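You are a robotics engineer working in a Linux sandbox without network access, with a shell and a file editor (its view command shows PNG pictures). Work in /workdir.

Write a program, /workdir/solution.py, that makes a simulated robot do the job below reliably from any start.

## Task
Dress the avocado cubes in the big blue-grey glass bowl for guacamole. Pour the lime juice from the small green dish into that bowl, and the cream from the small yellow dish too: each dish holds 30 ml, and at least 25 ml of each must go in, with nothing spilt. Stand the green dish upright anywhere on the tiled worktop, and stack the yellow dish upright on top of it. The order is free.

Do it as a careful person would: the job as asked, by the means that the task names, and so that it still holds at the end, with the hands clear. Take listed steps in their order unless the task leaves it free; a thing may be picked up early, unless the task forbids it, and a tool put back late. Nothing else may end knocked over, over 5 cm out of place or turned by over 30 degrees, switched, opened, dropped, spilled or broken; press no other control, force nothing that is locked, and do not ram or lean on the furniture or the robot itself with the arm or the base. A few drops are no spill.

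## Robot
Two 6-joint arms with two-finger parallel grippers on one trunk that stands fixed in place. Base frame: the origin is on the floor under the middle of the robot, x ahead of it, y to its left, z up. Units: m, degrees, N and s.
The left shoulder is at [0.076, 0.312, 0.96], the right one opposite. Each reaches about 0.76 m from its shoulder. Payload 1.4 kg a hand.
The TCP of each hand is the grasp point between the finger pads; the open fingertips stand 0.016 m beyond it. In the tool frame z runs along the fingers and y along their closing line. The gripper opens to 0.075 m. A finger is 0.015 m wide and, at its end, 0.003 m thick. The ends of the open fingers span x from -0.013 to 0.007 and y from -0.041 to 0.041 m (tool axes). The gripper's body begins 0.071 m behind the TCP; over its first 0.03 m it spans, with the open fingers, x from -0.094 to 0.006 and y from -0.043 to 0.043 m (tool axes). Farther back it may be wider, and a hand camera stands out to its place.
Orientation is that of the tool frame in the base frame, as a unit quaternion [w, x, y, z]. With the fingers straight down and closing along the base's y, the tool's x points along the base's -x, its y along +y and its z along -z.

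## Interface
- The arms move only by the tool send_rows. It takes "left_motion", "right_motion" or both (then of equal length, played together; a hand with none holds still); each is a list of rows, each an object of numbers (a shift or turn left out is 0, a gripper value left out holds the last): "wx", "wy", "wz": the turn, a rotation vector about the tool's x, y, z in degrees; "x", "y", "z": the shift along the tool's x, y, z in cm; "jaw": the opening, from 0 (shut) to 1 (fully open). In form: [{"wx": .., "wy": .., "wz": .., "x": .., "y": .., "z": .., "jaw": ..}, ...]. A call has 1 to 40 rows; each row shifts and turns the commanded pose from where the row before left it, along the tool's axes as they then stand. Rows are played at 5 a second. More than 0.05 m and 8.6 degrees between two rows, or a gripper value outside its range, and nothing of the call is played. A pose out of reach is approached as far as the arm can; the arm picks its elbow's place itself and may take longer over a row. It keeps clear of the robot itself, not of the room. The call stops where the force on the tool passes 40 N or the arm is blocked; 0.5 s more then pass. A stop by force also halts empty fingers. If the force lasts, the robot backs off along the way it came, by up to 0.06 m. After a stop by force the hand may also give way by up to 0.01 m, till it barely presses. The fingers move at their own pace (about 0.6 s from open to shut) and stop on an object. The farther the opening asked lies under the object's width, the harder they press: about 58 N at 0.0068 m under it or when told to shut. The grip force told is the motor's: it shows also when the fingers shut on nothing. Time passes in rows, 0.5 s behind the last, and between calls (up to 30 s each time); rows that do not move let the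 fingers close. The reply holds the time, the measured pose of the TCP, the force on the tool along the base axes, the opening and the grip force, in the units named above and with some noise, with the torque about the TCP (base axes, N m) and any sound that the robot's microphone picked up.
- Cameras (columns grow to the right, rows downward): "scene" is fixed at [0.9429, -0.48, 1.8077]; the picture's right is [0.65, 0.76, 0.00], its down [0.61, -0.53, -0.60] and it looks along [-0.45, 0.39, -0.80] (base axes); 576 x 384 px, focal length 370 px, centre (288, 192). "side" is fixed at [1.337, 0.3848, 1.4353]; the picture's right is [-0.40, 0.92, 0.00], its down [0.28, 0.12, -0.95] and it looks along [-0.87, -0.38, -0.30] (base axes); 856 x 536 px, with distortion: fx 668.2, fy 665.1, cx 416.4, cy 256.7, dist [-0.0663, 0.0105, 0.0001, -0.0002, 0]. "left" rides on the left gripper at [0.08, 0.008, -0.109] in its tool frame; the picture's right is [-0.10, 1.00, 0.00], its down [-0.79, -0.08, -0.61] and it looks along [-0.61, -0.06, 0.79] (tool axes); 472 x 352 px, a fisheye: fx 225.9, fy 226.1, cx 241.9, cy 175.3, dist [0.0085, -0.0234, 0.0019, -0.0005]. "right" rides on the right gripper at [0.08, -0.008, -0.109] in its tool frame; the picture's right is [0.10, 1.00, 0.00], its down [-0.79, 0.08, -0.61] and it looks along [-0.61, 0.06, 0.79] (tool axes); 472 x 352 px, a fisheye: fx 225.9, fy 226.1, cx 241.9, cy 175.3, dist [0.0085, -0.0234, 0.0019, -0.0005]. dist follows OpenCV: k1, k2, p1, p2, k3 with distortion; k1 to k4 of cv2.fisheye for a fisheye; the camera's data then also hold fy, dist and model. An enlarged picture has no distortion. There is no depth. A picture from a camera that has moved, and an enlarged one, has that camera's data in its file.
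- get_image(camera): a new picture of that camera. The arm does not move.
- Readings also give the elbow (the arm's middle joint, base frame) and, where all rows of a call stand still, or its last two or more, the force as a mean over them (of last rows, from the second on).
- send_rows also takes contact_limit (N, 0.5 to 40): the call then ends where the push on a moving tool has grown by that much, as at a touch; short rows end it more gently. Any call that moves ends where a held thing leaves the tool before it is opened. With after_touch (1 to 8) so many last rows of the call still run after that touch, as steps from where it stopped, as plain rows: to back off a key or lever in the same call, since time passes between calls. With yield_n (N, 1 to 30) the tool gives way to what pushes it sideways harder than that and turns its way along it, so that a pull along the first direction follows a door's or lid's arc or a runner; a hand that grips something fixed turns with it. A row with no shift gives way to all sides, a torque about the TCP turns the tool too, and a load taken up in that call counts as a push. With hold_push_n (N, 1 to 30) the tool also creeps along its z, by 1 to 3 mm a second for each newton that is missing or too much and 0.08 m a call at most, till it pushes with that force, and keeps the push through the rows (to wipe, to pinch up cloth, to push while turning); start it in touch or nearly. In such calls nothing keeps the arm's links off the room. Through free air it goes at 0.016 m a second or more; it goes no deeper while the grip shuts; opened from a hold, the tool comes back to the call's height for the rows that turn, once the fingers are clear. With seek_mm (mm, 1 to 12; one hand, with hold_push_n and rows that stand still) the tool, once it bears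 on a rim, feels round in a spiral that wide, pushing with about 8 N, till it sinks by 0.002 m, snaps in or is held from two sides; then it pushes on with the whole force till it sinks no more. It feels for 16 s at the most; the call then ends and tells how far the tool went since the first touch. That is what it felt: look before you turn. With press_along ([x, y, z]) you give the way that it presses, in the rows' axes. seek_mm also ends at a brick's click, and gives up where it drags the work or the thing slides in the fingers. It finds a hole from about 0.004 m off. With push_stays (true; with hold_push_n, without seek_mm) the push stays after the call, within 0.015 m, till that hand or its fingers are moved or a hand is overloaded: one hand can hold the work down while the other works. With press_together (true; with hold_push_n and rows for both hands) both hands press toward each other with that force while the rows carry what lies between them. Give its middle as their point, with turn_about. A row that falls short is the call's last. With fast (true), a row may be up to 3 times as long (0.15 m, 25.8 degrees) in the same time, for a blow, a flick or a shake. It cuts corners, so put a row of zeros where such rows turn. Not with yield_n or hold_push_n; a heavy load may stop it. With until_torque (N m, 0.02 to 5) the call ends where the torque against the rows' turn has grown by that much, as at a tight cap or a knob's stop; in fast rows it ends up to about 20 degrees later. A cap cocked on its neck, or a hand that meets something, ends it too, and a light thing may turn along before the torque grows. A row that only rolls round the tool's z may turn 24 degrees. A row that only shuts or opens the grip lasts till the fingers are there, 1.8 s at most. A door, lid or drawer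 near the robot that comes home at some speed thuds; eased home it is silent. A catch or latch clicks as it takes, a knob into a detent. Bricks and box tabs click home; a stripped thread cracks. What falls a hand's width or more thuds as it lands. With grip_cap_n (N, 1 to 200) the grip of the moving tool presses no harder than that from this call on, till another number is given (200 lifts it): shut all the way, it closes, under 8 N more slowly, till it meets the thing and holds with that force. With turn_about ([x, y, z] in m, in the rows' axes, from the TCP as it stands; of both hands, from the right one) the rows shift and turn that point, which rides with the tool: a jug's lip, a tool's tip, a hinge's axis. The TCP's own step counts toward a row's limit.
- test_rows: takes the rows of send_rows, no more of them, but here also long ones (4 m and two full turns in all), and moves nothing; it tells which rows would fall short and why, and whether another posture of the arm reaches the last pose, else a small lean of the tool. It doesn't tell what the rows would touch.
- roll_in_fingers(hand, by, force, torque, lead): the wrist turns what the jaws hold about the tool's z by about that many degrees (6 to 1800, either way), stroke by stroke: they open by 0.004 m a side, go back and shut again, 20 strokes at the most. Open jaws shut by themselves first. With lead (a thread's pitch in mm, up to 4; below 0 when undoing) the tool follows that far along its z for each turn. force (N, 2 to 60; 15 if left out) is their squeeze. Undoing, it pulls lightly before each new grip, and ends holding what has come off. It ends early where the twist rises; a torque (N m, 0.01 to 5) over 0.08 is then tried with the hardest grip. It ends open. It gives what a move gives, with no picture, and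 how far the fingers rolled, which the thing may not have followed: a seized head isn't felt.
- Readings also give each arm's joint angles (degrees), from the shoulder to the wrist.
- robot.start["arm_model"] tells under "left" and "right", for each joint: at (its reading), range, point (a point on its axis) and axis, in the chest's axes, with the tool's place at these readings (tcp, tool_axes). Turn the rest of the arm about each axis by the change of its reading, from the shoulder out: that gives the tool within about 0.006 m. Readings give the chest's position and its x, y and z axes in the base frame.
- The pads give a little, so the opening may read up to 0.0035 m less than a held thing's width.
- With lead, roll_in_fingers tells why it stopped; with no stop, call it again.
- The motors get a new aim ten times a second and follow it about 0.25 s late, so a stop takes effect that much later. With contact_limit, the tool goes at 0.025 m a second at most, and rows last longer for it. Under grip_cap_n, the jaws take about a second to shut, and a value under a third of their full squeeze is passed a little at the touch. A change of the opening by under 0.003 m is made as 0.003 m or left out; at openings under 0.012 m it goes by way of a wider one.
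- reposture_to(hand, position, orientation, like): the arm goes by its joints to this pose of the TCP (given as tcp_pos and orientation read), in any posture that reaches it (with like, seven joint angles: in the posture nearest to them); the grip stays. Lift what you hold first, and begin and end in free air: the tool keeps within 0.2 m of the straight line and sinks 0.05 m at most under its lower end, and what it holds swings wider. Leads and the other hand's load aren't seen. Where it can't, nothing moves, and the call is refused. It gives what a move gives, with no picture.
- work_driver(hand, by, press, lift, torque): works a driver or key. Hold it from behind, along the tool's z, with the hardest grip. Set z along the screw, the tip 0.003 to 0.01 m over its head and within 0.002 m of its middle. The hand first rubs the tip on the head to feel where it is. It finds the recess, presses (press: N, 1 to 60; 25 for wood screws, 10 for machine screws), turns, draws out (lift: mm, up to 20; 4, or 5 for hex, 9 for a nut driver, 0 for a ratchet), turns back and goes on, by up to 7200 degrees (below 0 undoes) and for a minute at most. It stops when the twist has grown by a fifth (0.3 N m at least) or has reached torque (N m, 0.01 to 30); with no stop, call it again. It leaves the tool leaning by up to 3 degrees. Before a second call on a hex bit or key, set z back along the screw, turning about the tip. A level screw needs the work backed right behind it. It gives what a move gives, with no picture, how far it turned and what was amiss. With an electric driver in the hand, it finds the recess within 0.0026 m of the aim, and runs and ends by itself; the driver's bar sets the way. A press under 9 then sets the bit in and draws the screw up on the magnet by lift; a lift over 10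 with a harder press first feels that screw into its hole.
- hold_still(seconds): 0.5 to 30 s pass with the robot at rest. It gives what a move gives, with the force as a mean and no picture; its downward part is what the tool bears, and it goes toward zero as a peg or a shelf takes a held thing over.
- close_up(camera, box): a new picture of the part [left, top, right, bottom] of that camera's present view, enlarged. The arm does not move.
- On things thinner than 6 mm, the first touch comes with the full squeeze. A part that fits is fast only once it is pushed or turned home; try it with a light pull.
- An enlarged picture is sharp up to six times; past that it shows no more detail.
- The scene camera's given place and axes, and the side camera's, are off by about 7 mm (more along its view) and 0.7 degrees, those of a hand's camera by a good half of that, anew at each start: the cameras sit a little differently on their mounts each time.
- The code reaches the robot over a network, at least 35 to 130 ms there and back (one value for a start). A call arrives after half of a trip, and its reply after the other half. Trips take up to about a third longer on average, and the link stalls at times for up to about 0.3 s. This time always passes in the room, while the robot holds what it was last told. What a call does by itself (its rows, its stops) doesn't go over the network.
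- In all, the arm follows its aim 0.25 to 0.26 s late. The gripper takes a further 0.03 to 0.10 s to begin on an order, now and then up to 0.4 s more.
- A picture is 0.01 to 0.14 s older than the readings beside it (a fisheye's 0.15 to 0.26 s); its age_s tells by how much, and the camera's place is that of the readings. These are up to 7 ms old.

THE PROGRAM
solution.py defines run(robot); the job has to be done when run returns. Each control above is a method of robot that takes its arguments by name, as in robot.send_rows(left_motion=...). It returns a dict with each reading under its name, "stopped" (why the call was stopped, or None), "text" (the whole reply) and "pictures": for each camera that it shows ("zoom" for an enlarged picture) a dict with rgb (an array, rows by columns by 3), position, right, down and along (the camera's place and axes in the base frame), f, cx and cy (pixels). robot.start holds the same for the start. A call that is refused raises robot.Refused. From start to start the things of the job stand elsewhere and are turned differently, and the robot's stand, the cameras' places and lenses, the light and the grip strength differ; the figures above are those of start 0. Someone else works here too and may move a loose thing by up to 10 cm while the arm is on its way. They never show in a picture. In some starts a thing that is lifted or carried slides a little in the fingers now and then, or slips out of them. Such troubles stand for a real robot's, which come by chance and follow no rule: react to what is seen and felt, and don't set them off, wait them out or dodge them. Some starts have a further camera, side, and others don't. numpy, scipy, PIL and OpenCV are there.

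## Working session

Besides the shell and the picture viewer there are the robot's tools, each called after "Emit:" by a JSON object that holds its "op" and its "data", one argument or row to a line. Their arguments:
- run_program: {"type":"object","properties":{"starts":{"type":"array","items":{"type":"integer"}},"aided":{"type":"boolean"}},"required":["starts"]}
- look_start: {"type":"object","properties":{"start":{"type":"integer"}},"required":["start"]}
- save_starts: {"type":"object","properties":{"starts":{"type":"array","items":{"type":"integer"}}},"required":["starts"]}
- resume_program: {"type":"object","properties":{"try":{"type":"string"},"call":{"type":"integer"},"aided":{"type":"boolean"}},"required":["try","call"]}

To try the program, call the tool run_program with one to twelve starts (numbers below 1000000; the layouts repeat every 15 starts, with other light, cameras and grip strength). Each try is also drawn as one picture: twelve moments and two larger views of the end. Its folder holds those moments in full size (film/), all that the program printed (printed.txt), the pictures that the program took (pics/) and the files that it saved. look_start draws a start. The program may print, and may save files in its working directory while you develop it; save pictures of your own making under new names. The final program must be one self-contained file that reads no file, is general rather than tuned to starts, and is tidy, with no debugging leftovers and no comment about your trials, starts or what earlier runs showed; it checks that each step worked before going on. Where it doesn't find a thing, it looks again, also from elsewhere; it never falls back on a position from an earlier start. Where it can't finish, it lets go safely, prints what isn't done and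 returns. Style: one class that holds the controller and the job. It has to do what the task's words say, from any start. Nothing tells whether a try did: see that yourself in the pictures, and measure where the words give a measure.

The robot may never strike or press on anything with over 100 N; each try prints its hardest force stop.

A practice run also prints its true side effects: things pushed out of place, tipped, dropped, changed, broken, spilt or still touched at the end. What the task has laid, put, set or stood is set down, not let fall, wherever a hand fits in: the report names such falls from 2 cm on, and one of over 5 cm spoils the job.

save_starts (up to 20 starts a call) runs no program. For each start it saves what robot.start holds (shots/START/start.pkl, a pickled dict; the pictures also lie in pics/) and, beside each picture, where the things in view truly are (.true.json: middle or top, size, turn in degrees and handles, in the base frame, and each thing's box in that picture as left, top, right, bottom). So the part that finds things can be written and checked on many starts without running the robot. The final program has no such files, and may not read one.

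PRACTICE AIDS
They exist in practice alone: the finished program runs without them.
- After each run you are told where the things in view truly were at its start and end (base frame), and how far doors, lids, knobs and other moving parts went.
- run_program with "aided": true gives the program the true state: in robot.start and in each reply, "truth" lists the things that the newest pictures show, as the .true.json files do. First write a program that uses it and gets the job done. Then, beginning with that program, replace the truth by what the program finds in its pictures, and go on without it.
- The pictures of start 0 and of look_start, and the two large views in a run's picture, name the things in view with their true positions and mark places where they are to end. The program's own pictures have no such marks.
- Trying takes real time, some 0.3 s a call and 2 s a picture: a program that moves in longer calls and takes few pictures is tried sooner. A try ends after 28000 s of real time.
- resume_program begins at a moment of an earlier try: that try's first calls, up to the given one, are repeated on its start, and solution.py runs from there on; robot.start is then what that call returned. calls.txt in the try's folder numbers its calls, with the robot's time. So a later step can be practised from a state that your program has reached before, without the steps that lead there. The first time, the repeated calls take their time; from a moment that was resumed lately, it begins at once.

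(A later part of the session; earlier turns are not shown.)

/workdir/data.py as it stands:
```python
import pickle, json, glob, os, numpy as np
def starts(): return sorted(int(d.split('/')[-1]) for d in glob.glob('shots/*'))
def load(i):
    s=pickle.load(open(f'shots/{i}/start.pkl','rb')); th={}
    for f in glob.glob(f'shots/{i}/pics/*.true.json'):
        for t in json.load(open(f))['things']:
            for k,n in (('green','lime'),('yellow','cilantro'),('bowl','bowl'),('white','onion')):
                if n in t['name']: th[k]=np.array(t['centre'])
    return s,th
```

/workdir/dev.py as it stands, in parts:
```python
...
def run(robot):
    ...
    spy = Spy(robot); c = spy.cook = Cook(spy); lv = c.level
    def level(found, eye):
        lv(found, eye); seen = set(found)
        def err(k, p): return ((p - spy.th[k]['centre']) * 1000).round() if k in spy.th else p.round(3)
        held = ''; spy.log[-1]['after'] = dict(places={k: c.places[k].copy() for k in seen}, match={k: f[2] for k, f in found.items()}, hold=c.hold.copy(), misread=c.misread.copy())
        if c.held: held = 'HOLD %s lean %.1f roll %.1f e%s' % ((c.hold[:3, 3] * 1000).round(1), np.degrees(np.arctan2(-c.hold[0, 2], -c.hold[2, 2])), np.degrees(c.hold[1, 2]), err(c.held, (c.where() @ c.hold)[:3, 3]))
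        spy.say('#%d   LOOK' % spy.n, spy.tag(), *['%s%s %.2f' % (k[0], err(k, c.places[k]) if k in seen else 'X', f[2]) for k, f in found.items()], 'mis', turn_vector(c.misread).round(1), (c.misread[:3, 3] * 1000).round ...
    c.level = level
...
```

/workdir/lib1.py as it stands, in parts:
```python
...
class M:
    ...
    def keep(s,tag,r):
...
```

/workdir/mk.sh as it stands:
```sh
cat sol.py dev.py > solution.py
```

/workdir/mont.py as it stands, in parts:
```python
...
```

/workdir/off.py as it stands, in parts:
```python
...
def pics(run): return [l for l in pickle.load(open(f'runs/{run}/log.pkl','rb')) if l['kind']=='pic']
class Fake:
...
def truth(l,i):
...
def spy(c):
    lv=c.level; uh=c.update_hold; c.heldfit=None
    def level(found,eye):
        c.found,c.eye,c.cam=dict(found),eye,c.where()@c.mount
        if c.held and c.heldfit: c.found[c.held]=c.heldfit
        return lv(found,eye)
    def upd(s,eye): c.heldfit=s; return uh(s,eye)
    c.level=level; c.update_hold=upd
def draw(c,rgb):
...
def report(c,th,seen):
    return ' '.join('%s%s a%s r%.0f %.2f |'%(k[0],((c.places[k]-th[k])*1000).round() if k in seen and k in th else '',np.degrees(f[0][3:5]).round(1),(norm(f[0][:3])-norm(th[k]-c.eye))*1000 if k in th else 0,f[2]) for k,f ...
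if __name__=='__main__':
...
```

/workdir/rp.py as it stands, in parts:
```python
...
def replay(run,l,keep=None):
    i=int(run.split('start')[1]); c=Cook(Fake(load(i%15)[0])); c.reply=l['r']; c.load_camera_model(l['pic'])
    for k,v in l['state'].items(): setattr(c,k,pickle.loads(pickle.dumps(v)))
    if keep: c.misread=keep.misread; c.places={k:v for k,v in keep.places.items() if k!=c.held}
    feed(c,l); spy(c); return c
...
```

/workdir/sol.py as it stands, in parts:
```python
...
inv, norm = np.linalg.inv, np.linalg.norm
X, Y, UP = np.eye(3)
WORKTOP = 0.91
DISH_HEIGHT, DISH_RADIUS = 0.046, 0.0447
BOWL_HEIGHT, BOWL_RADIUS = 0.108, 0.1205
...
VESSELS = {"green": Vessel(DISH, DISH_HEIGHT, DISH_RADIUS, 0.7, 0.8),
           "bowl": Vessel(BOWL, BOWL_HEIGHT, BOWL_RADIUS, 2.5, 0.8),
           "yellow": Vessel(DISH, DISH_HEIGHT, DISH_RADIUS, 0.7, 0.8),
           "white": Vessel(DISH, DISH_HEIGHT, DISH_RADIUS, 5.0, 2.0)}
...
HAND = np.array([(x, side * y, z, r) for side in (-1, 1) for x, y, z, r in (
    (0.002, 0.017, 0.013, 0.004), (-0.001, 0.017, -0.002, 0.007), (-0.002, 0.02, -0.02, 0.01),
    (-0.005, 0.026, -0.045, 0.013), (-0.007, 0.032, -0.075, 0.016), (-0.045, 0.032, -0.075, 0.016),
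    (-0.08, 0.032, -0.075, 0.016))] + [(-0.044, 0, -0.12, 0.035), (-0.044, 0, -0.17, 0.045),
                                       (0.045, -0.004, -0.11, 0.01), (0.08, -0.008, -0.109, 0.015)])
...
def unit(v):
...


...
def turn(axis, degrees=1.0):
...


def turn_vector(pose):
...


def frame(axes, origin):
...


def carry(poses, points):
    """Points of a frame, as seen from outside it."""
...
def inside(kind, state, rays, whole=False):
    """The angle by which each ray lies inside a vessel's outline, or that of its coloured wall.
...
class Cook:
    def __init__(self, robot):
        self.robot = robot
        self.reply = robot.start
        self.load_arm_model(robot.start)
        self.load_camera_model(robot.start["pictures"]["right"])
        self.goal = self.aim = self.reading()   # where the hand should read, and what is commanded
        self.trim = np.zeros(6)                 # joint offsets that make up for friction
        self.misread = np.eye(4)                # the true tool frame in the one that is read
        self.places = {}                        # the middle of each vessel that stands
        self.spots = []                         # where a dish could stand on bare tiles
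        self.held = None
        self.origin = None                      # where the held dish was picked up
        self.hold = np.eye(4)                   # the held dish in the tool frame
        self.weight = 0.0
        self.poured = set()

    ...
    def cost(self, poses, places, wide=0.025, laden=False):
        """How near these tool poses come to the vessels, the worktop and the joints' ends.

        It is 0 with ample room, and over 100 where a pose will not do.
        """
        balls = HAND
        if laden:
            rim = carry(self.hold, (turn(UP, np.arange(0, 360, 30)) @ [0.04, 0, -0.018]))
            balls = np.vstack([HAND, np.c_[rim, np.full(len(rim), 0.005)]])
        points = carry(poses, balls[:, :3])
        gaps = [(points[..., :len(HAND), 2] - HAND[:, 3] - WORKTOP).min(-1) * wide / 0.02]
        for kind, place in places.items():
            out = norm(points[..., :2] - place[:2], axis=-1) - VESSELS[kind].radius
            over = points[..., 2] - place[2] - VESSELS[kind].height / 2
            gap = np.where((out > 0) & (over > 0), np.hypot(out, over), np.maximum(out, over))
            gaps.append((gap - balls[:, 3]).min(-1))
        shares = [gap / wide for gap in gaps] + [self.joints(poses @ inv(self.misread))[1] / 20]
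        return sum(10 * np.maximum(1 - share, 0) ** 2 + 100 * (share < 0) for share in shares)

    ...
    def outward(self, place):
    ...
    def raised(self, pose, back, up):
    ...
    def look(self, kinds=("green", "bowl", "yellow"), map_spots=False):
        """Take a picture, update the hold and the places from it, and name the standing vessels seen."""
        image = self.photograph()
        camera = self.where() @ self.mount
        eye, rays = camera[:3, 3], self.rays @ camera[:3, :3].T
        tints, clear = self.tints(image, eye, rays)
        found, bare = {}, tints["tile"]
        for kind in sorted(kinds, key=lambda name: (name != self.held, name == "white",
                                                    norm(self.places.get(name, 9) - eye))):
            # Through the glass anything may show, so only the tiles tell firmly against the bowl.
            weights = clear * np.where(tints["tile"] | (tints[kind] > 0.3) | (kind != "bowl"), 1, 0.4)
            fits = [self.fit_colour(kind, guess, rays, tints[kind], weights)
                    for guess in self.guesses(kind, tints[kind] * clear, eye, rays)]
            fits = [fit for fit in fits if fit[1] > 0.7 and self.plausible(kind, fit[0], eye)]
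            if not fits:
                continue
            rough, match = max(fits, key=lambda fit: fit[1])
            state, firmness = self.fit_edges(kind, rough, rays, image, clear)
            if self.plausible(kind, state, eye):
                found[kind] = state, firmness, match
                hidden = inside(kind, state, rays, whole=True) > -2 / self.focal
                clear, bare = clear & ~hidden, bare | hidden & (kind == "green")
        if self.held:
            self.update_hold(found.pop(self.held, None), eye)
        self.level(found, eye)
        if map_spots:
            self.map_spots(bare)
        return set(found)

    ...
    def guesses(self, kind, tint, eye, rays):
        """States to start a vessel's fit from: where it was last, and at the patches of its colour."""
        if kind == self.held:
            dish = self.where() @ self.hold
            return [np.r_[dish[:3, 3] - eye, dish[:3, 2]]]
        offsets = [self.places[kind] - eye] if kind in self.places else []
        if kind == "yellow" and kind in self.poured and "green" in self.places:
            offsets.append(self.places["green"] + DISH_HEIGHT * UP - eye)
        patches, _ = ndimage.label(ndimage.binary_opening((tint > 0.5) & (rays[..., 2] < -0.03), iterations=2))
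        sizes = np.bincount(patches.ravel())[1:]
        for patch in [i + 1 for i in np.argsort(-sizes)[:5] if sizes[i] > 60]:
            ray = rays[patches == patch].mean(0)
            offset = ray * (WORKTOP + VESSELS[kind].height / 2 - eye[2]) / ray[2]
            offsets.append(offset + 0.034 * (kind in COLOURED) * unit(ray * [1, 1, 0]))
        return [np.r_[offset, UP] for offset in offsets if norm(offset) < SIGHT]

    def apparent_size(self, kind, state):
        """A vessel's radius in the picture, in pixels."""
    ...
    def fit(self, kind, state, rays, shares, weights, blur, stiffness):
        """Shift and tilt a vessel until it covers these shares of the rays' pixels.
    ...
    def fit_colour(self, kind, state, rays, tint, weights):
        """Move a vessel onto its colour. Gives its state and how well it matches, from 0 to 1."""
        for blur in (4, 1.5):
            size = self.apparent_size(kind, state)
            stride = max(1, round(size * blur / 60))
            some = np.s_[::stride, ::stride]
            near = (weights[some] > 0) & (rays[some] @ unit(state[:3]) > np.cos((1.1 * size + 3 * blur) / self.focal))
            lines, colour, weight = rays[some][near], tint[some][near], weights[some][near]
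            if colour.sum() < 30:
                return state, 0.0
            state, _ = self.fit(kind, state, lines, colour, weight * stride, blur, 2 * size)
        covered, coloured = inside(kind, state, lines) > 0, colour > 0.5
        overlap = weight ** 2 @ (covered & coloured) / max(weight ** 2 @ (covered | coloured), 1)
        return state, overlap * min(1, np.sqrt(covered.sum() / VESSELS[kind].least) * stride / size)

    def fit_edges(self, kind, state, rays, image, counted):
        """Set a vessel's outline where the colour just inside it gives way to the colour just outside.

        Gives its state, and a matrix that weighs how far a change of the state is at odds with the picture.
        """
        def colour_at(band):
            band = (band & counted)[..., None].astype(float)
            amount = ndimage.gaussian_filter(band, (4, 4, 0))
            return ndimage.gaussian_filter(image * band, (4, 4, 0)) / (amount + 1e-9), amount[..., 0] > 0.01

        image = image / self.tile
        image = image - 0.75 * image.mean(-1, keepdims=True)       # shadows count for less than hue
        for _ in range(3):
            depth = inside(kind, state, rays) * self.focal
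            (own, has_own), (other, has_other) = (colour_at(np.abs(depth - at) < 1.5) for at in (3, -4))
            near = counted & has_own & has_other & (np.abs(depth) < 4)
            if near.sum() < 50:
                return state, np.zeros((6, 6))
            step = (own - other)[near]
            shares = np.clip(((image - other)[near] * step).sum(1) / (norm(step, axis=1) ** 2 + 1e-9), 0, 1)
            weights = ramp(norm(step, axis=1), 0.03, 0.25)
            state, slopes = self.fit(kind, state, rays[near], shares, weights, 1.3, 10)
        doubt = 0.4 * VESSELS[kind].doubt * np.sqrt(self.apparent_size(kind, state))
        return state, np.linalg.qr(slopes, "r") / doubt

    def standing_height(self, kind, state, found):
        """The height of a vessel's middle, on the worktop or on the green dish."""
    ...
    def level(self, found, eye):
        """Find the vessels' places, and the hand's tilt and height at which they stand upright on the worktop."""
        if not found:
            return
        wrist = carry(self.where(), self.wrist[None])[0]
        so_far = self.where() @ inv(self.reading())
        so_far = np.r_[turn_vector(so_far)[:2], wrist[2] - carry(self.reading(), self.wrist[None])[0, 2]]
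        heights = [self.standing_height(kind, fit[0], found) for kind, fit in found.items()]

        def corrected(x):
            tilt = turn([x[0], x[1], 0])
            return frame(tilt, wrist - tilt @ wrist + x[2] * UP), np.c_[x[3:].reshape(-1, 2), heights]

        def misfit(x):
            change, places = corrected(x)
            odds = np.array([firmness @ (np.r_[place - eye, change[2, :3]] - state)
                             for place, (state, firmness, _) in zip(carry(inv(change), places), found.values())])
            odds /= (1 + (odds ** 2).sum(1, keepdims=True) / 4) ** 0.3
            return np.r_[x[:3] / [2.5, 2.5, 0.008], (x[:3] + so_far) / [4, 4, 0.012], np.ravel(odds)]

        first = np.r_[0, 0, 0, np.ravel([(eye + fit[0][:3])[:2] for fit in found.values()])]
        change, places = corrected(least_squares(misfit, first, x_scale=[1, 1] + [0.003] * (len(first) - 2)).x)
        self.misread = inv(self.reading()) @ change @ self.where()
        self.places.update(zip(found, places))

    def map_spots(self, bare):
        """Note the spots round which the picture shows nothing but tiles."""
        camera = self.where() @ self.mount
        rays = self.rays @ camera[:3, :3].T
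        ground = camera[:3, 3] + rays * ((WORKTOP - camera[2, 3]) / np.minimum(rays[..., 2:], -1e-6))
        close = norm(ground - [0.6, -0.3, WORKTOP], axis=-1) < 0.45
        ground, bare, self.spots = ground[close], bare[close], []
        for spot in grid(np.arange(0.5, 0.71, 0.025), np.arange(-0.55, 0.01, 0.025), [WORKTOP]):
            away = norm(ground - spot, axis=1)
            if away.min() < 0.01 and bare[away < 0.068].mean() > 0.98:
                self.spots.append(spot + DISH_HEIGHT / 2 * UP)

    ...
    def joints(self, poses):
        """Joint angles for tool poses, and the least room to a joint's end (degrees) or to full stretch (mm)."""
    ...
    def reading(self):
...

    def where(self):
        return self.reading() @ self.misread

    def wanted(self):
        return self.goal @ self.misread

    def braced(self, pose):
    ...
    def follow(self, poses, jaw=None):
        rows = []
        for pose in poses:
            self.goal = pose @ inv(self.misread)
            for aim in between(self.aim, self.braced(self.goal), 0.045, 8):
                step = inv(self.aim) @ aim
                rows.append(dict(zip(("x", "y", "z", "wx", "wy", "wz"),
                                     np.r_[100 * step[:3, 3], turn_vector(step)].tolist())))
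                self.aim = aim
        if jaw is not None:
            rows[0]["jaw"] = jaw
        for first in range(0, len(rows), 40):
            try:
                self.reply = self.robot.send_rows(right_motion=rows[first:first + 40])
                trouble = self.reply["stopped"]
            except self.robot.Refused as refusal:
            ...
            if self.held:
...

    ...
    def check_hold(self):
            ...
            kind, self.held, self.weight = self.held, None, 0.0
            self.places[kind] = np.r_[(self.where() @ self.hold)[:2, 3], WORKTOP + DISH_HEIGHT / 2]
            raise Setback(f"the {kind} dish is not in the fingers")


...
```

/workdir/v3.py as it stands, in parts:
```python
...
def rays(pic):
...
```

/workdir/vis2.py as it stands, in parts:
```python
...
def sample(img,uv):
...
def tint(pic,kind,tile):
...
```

```bash
cd /workdir && cp sol.py sol_v2.py && python3 - <<'E'
s=open('sol.py').read()
def rep(a,b,n=1):
    global s
    assert s.count(a)==n,(a,s.count(a))
    s=s.replace(a,b)
rep("self.misread = np.eye(4)                # the true tool frame in the one that is read","self.misread = np.zeros(3)              # the hand's true roll, pitch and height against its reading")
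rep("        self.misread = np.eye(4)\n","        self.misread = np.zeros(3)\n")
rep("self.joints(poses @ inv(self.misread))[1] / 20]","self.joints(self.corrected(poses, -self.misread))[1] / 20]")
rep("self.goal = pose @ inv(self.misread)","self.goal = self.corrected(pose, -self.misread)")
rep('''    def where(self):
        return self.reading() @ self.misread

    def wanted(self):
        return self.goal @ self.misread
''','''    def corrected(self, poses, misread):
        """Tool poses rolled and pitched about the wrist, as seen from the shoulder, and raised."""
        wrist = carry(poses, self.wrist[None])[..., 0, :]
        out = self.outward(wrist)
        axes = turn(misread[0] * out + misread[1] * np.cross(UP, out)) @ poses[..., :3, :3]
        return frame(axes, wrist + misread[2] * UP - axes @ self.wrist)

    def where(self):
        return self.corrected(self.reading(), self.misread)

    def wanted(self):
        return self.corrected(self.goal, self.misread)
''')
a=s.index('        wrist = carry(self.where(), self.wrist[None])[0]\n'); b=s.index('    def map_spots')
s=s[:a]+'''        reading, pose = self.reading(), self.where()
        heights = [self.standing_height(kind, fit[0], found) for kind, fit in found.items()]

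        def places(x):
            return np.c_[x[3:].reshape(-1, 2), heights]

        def misfit(x):
            as_seen = pose @ inv(self.corrected(reading, x[:3]))
            odds = np.array([firmness @ (np.r_[place - eye, as_seen[:3, 2]] - state)
                             for place, (state, firmness) in zip(carry(as_seen, places(x)), found.values())])
            odds /= (1 + (odds ** 2).sum(1, keepdims=True) / 4) ** 0.3
            return np.r_[(x[:3] - self.misread) / [2.5, 2.5, 0.008], x[:3] / [4, 4, 0.012], np.ravel(odds)]

        first = np.r_[self.misread, np.ravel([(eye + fit[0][:3])[:2] for fit in found.values()])]
        best = least_squares(misfit, first, x_scale=[1, 1] + [0.003] * (len(first) - 2)).x
        self.misread = best[:3]
        self.places.update(zip(found, places(best)))

'''+s[b:]
rep('''            rough, match = max(fits, key=lambda fit: fit[1])
''','''            rough = max(fits, key=lambda fit: fit[1])[0]
''')
rep("found[kind] = state, firmness, match","found[kind] = state, firmness")
a=s.index('        for blur in (4, 1.5):\n'); b=s.index('    def fit_edges')
s=s[:a]+'''        def sample(reach, blur):
            size = self.apparent_size(kind, state)
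            stride = max(1, round(size * blur / 60))
            some = np.s_[::stride, ::stride]
            near = rays[some] @ unit(state[:3]) > np.cos((reach * size + 3 * blur) / self.focal)
            near &= weights[some] > 0
            return rays[some][near], tint[some][near], weights[some][near] * stride, size, stride

        for blur in (4, 1.5):
            lines, colour, weight, size, _ = sample(1.1, blur)
            if colour.sum() < 30:
                return state, 0.0
            state, _ = self.fit(kind, state, lines, colour, weight, blur, 2 * size)
        lines, colour, weight, size, stride = sample(1.8, blur)
        covered, coloured = inside(kind, state, lines) > 0, colour > 0.5
        overlap = weight ** 2 @ (covered & coloured) / max(weight ** 2 @ (covered | coloured), 1)
        return state, overlap * min(1, np.sqrt(covered.sum() / VESSELS[kind].least) * stride / size)

'''+s[b:]
open('sol.py','w').write(s)

d=open('dev.py').read()
d=d.replace("turn_vector(c.misread).round(1), (c.misread[:3, 3] * 1000).round()","(c.misread * [1, 1, 1000]).round(1)")
d=d.replace("match={k: f[2] for k, f in found.items()}","match={k: M[k] for k in found}").replace("else 'X', f[2])","else 'X', M[k])")
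d=d.replace("    def level(found, eye):","""    M = {}; fc = c.fit_colour; ph = c.photograph
    def fit_colour(kind, *a):
        s, m = fc(kind, *a); M[kind] = max(M.get(kind, 0), m); return s, m
    c.fit_colour = fit_colour; c.photograph = lambda: (M.clear(), ph())[1]
    def level(found, eye):""")
open('dev.py','w').write(d)
o=open('off.py').read()
o=o.replace("' mis %s %s'%(turn_vector(c.misread).round(1),(c.misread[:3,3]*1000).round())","' mis %s'%((c.misread*[1,1,1000]).round(1))").replace("if k in th else 0,f[2])","if k in th else 0,c.M[k])")
o=o.replace("    c.level=level; c.update_hold=upd","""    c.level=level; c.update_hold=upd; c.M={}; fc=c.fit_colour
    def fit_colour(kind,*a):
        s,m=fc(kind,*a); c.M[kind]=max(c.M.get(kind,0),m); return s,m
    c.fit_colour=fit_colour
def tomis(c,M):
    if M.shape==(3,): return M
    R=c.reading(); w=carry(R,c.wrist[None])[0]; t=turn_vector(R@M@inv(R)); o=c.outward(w)
    return np.array([t@o,t@np.cross(UP,o),carry(R@M,c.wrist[None])[0,2]-w[2]])""")
open('off.py','w').write(o)
r=open('rp.py').read()
r=r.replace("    if keep: c.misread","    c.misread=tomis(c,c.misread)\n    if keep: c.misread")
open('rp.py','w').write(r)
E
cat all.py; python3 rp.py 018_start77 2 96 99 31 102 105 112; python3 rp.py 018_start89 0 100
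```

```text
# replay every picture of the runs (chained places/misread) and list big errors
from rp import *
import glob
from multiprocessing import Pool
def one(run):
    i=int(run.split('start')[1]); c=None; out=[]; E=[]; M=[]
    for l in pics(run):
        if 'calib' in l['tag'] or l['n']>int(sys.argv[1]): continue
        prev=c; c=replay(run,l,prev); th=truth(l,i); th.setdefault('white',th['bowl']+[0.117,-0.439,-0.031])
        old=set(l['after']['places'])-{'white'} if 'after' in l else set()
        tilt=(c.where()@c.hold)[2,2]
        try: seen=c.look([c.held]) if c.held and tilt<0.5 else c.look(VESSELS) if 'survey' in l['tag'] else c.look()
        except Setback as e: out.append('#%d %s'%(l['n'],e)); continue
        live={k for t in l['truth'] or [] for k,n in (('green','lime'),('yellow','cilantro'),('bowl','bowl')) if n in t['name']}|{'white'}
        for k in seen&live:
            e=norm((c.places[k]-th[k])[:2]); E.append(e)
            if e>(0.035 if k=='white' else 0.022): out.append('%s#%d:%d/%.2f'%(k[0],l['n'],e*1000,c.found[k][2]))
        for k in old-seen: out.append('lost %s#%d'%(k[0],l['n']))
        if 'survey' in l['tag'] and 'white' not in seen: out.append('nowhite#%d'%l['n'])
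        M.append(norm(turn_vector(c.misread)))
    return '%s median %.1f maxmis %.1f %s'%(run,np.median(E)*1000,max(M),' '.join(out))
for r in Pool(2).map(one,[d[5:] for p in sys.argv[2:] for d in sorted(glob.glob('runs/'+p))],1): print(r)
96 pour b[1. 5. 0.] a[ 1.1 -0.7] r5 0.90 | y a[-0.1  0.6] r2 0.92 | mis [ 1.7 -0.1  2.2]
99 pour b[28. 37.  0.] a[4.2 2.4] r33 0.79 | y a[ 0.5 -0.2] r2 0.90 | mis [ 2.3 -1.3  4. ]
31 pour b[2. 5. 0.] a[ 0.  -1.5] r7 0.89 | g a[-4.6 -2.6] r5 0.96 | mis [ 1.7 -0.5  1.2]
102 pour b[7. 2. 0.] a[-0.5 -1.3] r5 0.90 | y a[-0.5  0.5] r3 0.92 | mis [ 1.2 -0.8  1.7]
105 pour b[6. 1. 0.] a[-0.5 -0.2] r4 0.88 | y a[0.  0.7] r0 0.92 | mis [ 1.2 -0.6  2.3]
112 pour b[14. -2.  0.] a[1.7 1.8] r7 0.90 | y a[-42.1  36.5] r4 0.94 | mis [ 0.4 -0.9  2.2]
7 survey g[ -4. -10.   0.] a[-4.5 -0.2] r4 0.96 | b[-1. -4.  0.] a[-4.2 -0.5] r-0 0.88 | y[ -6. -11.   0.] a[-3.9 -0.9] r-0 0.93 | mis [-0.9  4.2 -6.9]
10 pick g[-15.   0.   0.] a[-2.   0.1] r-11 0.95 | y[-16.   0.   0.] a[-1.2 -1.1] r-8 0.91 | mis [ -0.4   5.8 -10.1]
14 pick/home g[-13.  -1.   0.] a[0.8 0.1] r-13 0.96 | y[-15.  -2.   0.] a[ 0.7 -1.3] r-8 0.93 | mis [-0.6  5.2 -9.6]
17 pick/home g[-11.  -0.   0.] a[ 1.7 -0.1] r-13 0.94 | y[-13.   1.   0.] a[ 1.7 -1.8] r-10 0.94 | mis [ -0.8   4.2 -11.7]
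21 pick y[-14.  -2.   0.] a[-1.  -1.3] r-7 0.92 | g a[3.1 3.6] r-11 0.96 | mis [ -1.2   5.4 -13.3]
24 pour b[-9.  4.  0.] a[0.9 0.3] r-2 0.88 | g a[ 5.4 -2.3] r-11 0.96 | mis [ -1.2   4.2 -10.2]
29 pour b[ 4. 12.  0.] a[ 2.8 -1. ] r8 0.89 | g a[-45.3  30.6] r-18 0.97 | mis [-1.   3.7 -8.6]
33 stand_on_ y[-14.  -4.   0.] a[-1.3 -0.3] r-7 0.94 | g a[0.  0.2] r-11 0.97 | mis [ -1.    4.9 -11.5]
37 stand_on_ y[-14.  -4.   0.] a[ 0.3 -1.2] r-7 0.96 | g a[-0.2  0.1] r-14 0.96 | mis [ -1.8   4.8 -12.3]
48 survey y[ -7. -10.   0.] a[0.9 0.4] r-5 0.96 | b[-0. -4.  0.] a[0.6 1.3] r-5 0.82 | g[-5. -9.  0.] a[-0.6  1.5] r-3 0.93 | mis [-1.   4.1 -7.9]
51 survey y[ -8. -10.   0.] a[ 0.1 -0.1] r-6 0.95 | g[ -6. -10.   0.] a[-0.8  0.5] r-3 0.95 | b[-1. -4.  0.] a[0.1 0.5] r-6 0.87 | mis [-0.9  4.3 -7.4]
55 pick y[-13.  -1.   0.] a[0.2 0.6] r-14 0.97 | g[-9. -1.  0.] a[-0.2  0.7] r-9 0.96 | mis [ -0.1   4.2 -10.1]
58 pick/home y[-14.  -1.   0.] a[-0.2 -0.1] r-12 0.97 | g[-10.  -1.   0.] a[-1.1 -0.9] r-7 0.96 | mis [-0.2  4.4 -9.8]
61 pick/home y[-15.  -2.   0.] a[1.  0.4] r-14 0.96 | g[-15. -10.   0.] a[0.1 0.4] r-16 0.98 | mis [-0.6  4.4 -9.9]
65 pick g[-11.  -1.   0.] a[-1.1  0.5] r-10 0.98 | y a[-2.6  2.9] r-14 0.98 | mis [ -0.4   4.8 -10.4]
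68 pour b[-10.   5.   0.] a[0.6 0.1] r-1 0.78 | y a[-0.6 -0.6] r-7 0.87 | mis [-0.6  4.1 -9.6]
74 pour b[-20.   5.   0.] a[-1.4 -3.9] r-17 0.84 | y a[-23.6  50. ] r-24 0.87 | mis [-0.   3.2 -7.3]
79 stack g[-9. -4.  0.] a[-1.1 -1.3] r-9 0.97 | b[-6. -1.  0.] a[-0.1 -0.1] r-9 0.82 | y a[-6.7  1.6] r-10 0.97 | mis [ -1.1   4.1 -12.3]
83 stack/hom g[-6. -4.  0.] a[ 0.5 -0.5] r-6 0.93 | b[-8. -4.  0.] a[1.  1.6] r-10 0.71 | y a[-0.  -0.3] r-11 0.98 | mis [ -1.4   3.4 -10.1]
86 stack/hom g[-6. -4.  0.] a[-0.2 -0.3] r-6 0.94 | b[-8. -4.  0.] a[0.3 1.8] r-10 0.71 | y a[-0.1 -0.3] r-10 0.98 | mis [ -1.4   3.4 -10. ]
97 survey g[-1. -9.  0.] a[6.2 1.2] r-1 0.95 | b[ 1. -5.  0.] a[-0.6  0.9] r-4 0.84 | y[ -5. -10.   0.] a[4.  1.9] r-6 0.80 | mis [ -0.8   3.6 -12.9]
```

```bash
cd /workdir && sed -i 's/sample(1.8, blur)/sample(1.25, blur)/; s/if kind == "yellow" and kind in self.poured and "green" in self.places:/if kind == "yellow" and "green" in self.places:/' sol.py && sed -i "s/c.found\[k\]\[2\]/c.M[k]/; s/M.append(norm(turn_vector(c.misread)))/M.append(norm(c.misread[:2])); LOW+=[(round(c.M[k],2),k[0],l['n']) for k in c.found if k==c.held or k!='white' and l['tag']=='survey' or k=='bowl' and l['tag']=='pour' and tilt>0.5]/; s/E=\[\]; M=\[\]/E=[]; M=[]; LOW=[]/; s/' '.join(out))$/' '.join(out))+' low '+' '.join('%.2f%s#%d'%x for x in sorted(LOW)[:2])/" all.py && OMP_NUM_THREADS=1 OPENBLAS_NUM_THREADS=1 timeout 570 python3 all.py 200 '018*' '017*' '015*'
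```

```text
018_start75 median 8.7 maxmis 3.0 lost y#109 low 0.88b#56 0.88b#109
018_start76 median 6.8 maxmis 1.9 lost y#100 low 0.87b#7 0.87b#25
018_start77 median 9.9 maxmis 3.5 lost b#45 w#56:42/0.82 y#56:25/0.94 w#77:46/0.82 y#77:28/0.95 lost y#132 low 0.85b#99 0.87b#56
018_start78 median 16.1 maxmis 3.5 b#7:23/0.89 b#11:24/0.89 b#14:26/0.92 b#17:25/0.94 b#21:28/0.93 b#38:29/0.89 g#67:22/0.86 b#70:26/0.86 b#85:23/0.95 b#96:23/0.91 lost y#96 low 0.85b#24 0.86b#70
018_start79 median 16.7 maxmis 2.9 g#7:23/0.95 b#7:31/0.90 b#36:25/0.88 b#52:25/0.89 b#55:26/0.90 lost g#59 lost g#71 b#91:23/0.74 b#102:22/0.90 lost y#102 low 0.89b#26 0.89b#52
018_start80 median 8.5 maxmis 2.7 lost b#18 b#34:25/0.77 low 0.71y#99 0.82y#49
018_start81 median 8.5 maxmis 2.7 lost y#97 low 0.82y#7 0.87b#97
018_start82 median 12.0 maxmis 2.9 b#22:28/0.85 b#83:28/0.71 low 0.81y#98 0.85b#25
018_start83 median 10.5 maxmis 2.0 y#7:28/0.93 y#50:24/0.95 y#53:25/0.94 lost b#95 low 0.78y#106 0.86b#106
018_start85 median 9.8 maxmis 4.4 lost g#63 lost y#105 low 0.87b#7 0.87b#77
018_start86 median 6.4 maxmis 3.3 lost y#95 low 0.88b#7 0.88b#24
018_start89 median 11.7 maxmis 5.8  low 0.81y#97 0.83b#68
017_start60 median 7.8 maxmis 3.2  low 0.74y#123 0.89b#7
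017_start62 median 11.7 maxmis 4.0 w#85:35/0.82 low 0.80y#143 0.85b#32
017_start68 median 9.4 maxmis 2.7 lost b#13 lost y#137 low 0.87b#7 0.87b#94
017_start69 median 7.9 maxmis 1.8 lost b#88 lost b#116 low 0.78y#127 0.85y#97
017_start72 median 5.3 maxmis 2.0 lost b#26 lost y#119 low 0.82b#29 0.82b#87
017_start73 median 6.4 maxmis 3.2 lost b#39 lost y#144 low 0.83b#105 0.83b#108
015_start12 median 7.1 maxmis 1.7 lost b#14 lost b#17 lost g#62 low 0.82y#106 0.86b#28
015_start14 median 12.9 maxmis 6.2  low 0.75y#144 0.89b#28
015_start3 median 17.1 maxmis 3.8 b#7:23/0.88 b#14:23/0.90 b#17:22/0.93 b#21:25/0.94 b#25:25/0.93 b#38:23/0.93 b#42:28/0.85 b#53:23/0.91 b#56:22/0.90 lost g#74 b#77:27/0.89 b#107:23/0.90 low 0.77y#107 0.84b#28
015_start6 median 9.4 maxmis 3.0 lost b#34 low 0.79y#121 0.81y#7
015_start7 median 14.7 maxmis 2.5 w#7:36/0.84 y#7:24/0.87 b#11:32/0.71 lost y#11 b#23:24/0.72 y#52:23/0.94 y#55:23/0.95 nowhite#100 low 0.86b#26 0.87y#7
015_start9 median 8.4 maxmis 2.3 b#39:22/0.77 w#50:37/0.84 y#50:24/0.94 low 0.77y#96 0.85b#71
```

```bash
cd /workdir && python3 - <<'E'
s=open('sol.py').read()
def rep(a,b,n=1):
    global s
    assert s.count(a)==n,(a,s.count(a))
    s=s.replace(a,b)
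rep("""            self.places[kind] = np.r_[(self.where() @ self.hold)[:2, 3], WORKTOP + DISH_HEIGHT / 2]
""","""            self.places[kind] = np.r_[(self.where() @ self.hold)[:2, 3], WORKTOP + 1.5 * DISH_HEIGHT]
""")
rep("""        if kind == "yellow" and "green" in self.places:
            offsets.append(self.places["green"] + DISH_HEIGHT * UP - eye)
""","")
open('sol.py','w').write(s)
r=open('rp.py').read()
r=r.replace("c.places={k:v for k,v in keep.places.items() if k!=c.held}","c.places={**c.places,**{k:v for k,v in keep.places.items() if k!=c.held}}")
open('rp.py','w').write(r)
E
OMP_NUM_THREADS=1 OPENBLAS_NUM_THREADS=1 timeout 570 python3 all.py 200 '018*' '013*' '016*' | grep -v 013_start14
```

```text
018_start75 median 8.8 maxmis 3.0  low 0.88b#56 0.88b#109
018_start76 median 6.9 maxmis 1.9  low 0.87b#7 0.87b#25
018_start77 median 10.0 maxmis 3.5 lost b#45 y#56:25/0.94 w#56:42/0.82 y#77:28/0.95 w#77:46/0.82 low 0.85b#99 0.87b#56
018_start78 median 16.4 maxmis 3.5 b#7:23/0.89 b#11:24/0.89 b#14:26/0.92 b#17:25/0.94 b#21:28/0.93 b#38:29/0.89 b#49:22/0.91 g#67:22/0.87 b#70:25/0.86 b#85:23/0.95 b#96:24/0.91 low 0.85b#24 0.86b#70
018_start79 median 16.9 maxmis 3.0 b#7:31/0.90 g#7:23/0.95 b#36:25/0.88 b#52:25/0.89 b#55:26/0.90 lost g#59 lost g#71 b#91:23/0.74 b#102:25/0.90 low 0.89b#26 0.89b#52
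018_start80 median 8.3 maxmis 2.7 lost b#18 b#34:25/0.77 low 0.83y#52 0.87b#49
018_start81 median 8.2 maxmis 2.7  low 0.82y#7 0.87b#97
018_start82 median 13.2 maxmis 2.9 b#22:28/0.85 b#83:28/0.71 low 0.85b#25 0.86b#72
018_start83 median 10.5 maxmis 2.0 y#7:28/0.93 y#50:25/0.95 y#53:25/0.94 lost b#95 low 0.86b#106 0.87b#53
018_start85 median 9.6 maxmis 4.4 lost g#63 low 0.87b#7 0.87b#77
018_start86 median 6.8 maxmis 3.3  low 0.88b#7 0.88b#24
018_start89 median 11.7 maxmis 5.8  low 0.83b#68 0.86b#97
013_start10 median 10.2 maxmis 4.7  low 0.86b#73 0.87b#51
013_start11 median 5.0 maxmis 2.6  low 0.87b#49 0.88b#7
013_start12 median 7.8 maxmis 1.7 lost b#22 low 0.81b#71 0.84b#77
013_start13 median 6.2 maxmis 3.0  low 0.83b#73 0.84y#7
013_start2 median 11.3 maxmis 4.2 y#62:22/0.96 lost b#98 low 0.88b#38 0.89b#7
013_start3 median 18.8 maxmis 3.9 b#7:23/0.88 b#10:22/0.93 b#14:24/0.93 b#18:24/0.93 b#22:25/0.91 b#37:23/0.92 b#40:24/0.93 b#51:22/0.91 b#54:23/0.91 y#54:22/0.96 g#73:24/0.94 nowhite#91 b#94:26/0.92 nowhite#94 b#112:28/0.91 low 0.83b#76 0.84y#91
013_start4 median 8.5 maxmis 2.4  low 0.85b#7 0.86b#99
013_start5 median 7.3 maxmis 2.5  low 0.86b#7 0.86b#56
013_start7 median 14.8 maxmis 2.3 y#7:22/0.87 b#11:30/0.78 y#27:26/0.85 b#31:23/0.75 y#72:24/0.95 y#75:24/0.95 b#92:30/0.89 low 0.85y#27 0.87y#7
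013_start9 median 9.1 maxmis 2.3 y#7:23/0.95 w#7:36/0.85 b#35:41/0.71 y#50:23/0.96 w#50:38/0.83 y#53:26/0.95 w#53:41/0.84 low 0.82b#75 0.87b#25
016_start61 median 9.3 maxmis 2.7  low 0.84b#24 0.87b#50
016_start64 median 8.4 maxmis 2.7  low 0.90b#28 0.90b#53
```

```bash
cd /workdir && sh mk.sh && python3 -c "import solution" && cat > pe.py <<'E'
from off import *
import glob,sys
for d in sorted(sum([glob.glob('runs/'+a+'*') for a in sys.argv[1:]],[])):
    i=int(d.split('start')[1]); P=pics(d[5:]); c=Cook(Fake(load(i%15)[0])); out=[]
    for a,b in zip(P,P[1:]):
        if not(a['tag']=='pour'==b['tag'] and 'after' in b and abs(b['r']['right_joint angles'][-1]-a['r']['right_joint angles'][-1])>60): continue
        k=b['state']['held']; c.reply=b['r']; c.misread=b['after']['misread']; tb=truth(b,i)
        true=c.where(); e=(true@b['after']['hold'])[:3,3]-tb[k]; true[:3,3]-=e; dish=true@b['after']['hold']
        pts=carry(true,HAND[:,:3]); o=abs(norm(pts[:,:2]-tb['bowl'][:2],axis=1)-BOWL_RADIUS); gap=(np.hypot(o,pts[:,2]-1.018)-HAND[:,3]).min()
        rim=carry(dish,turn(UP,np.arange(0,360,5))@[DISH_RADIUS,0,0.023]); lip=rim[np.argmin(rim[:,2])]
        out.append('%s e%s gap %.0f lip %.0f z%.0f'%(k[0],(e*1000).round(),gap*1000,norm((lip-tb['bowl'])[:2])*1000,(lip[2]-1.018)*1000))
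    print(d[5:],' | '.join(out))
E
```

```text
(no output)
```

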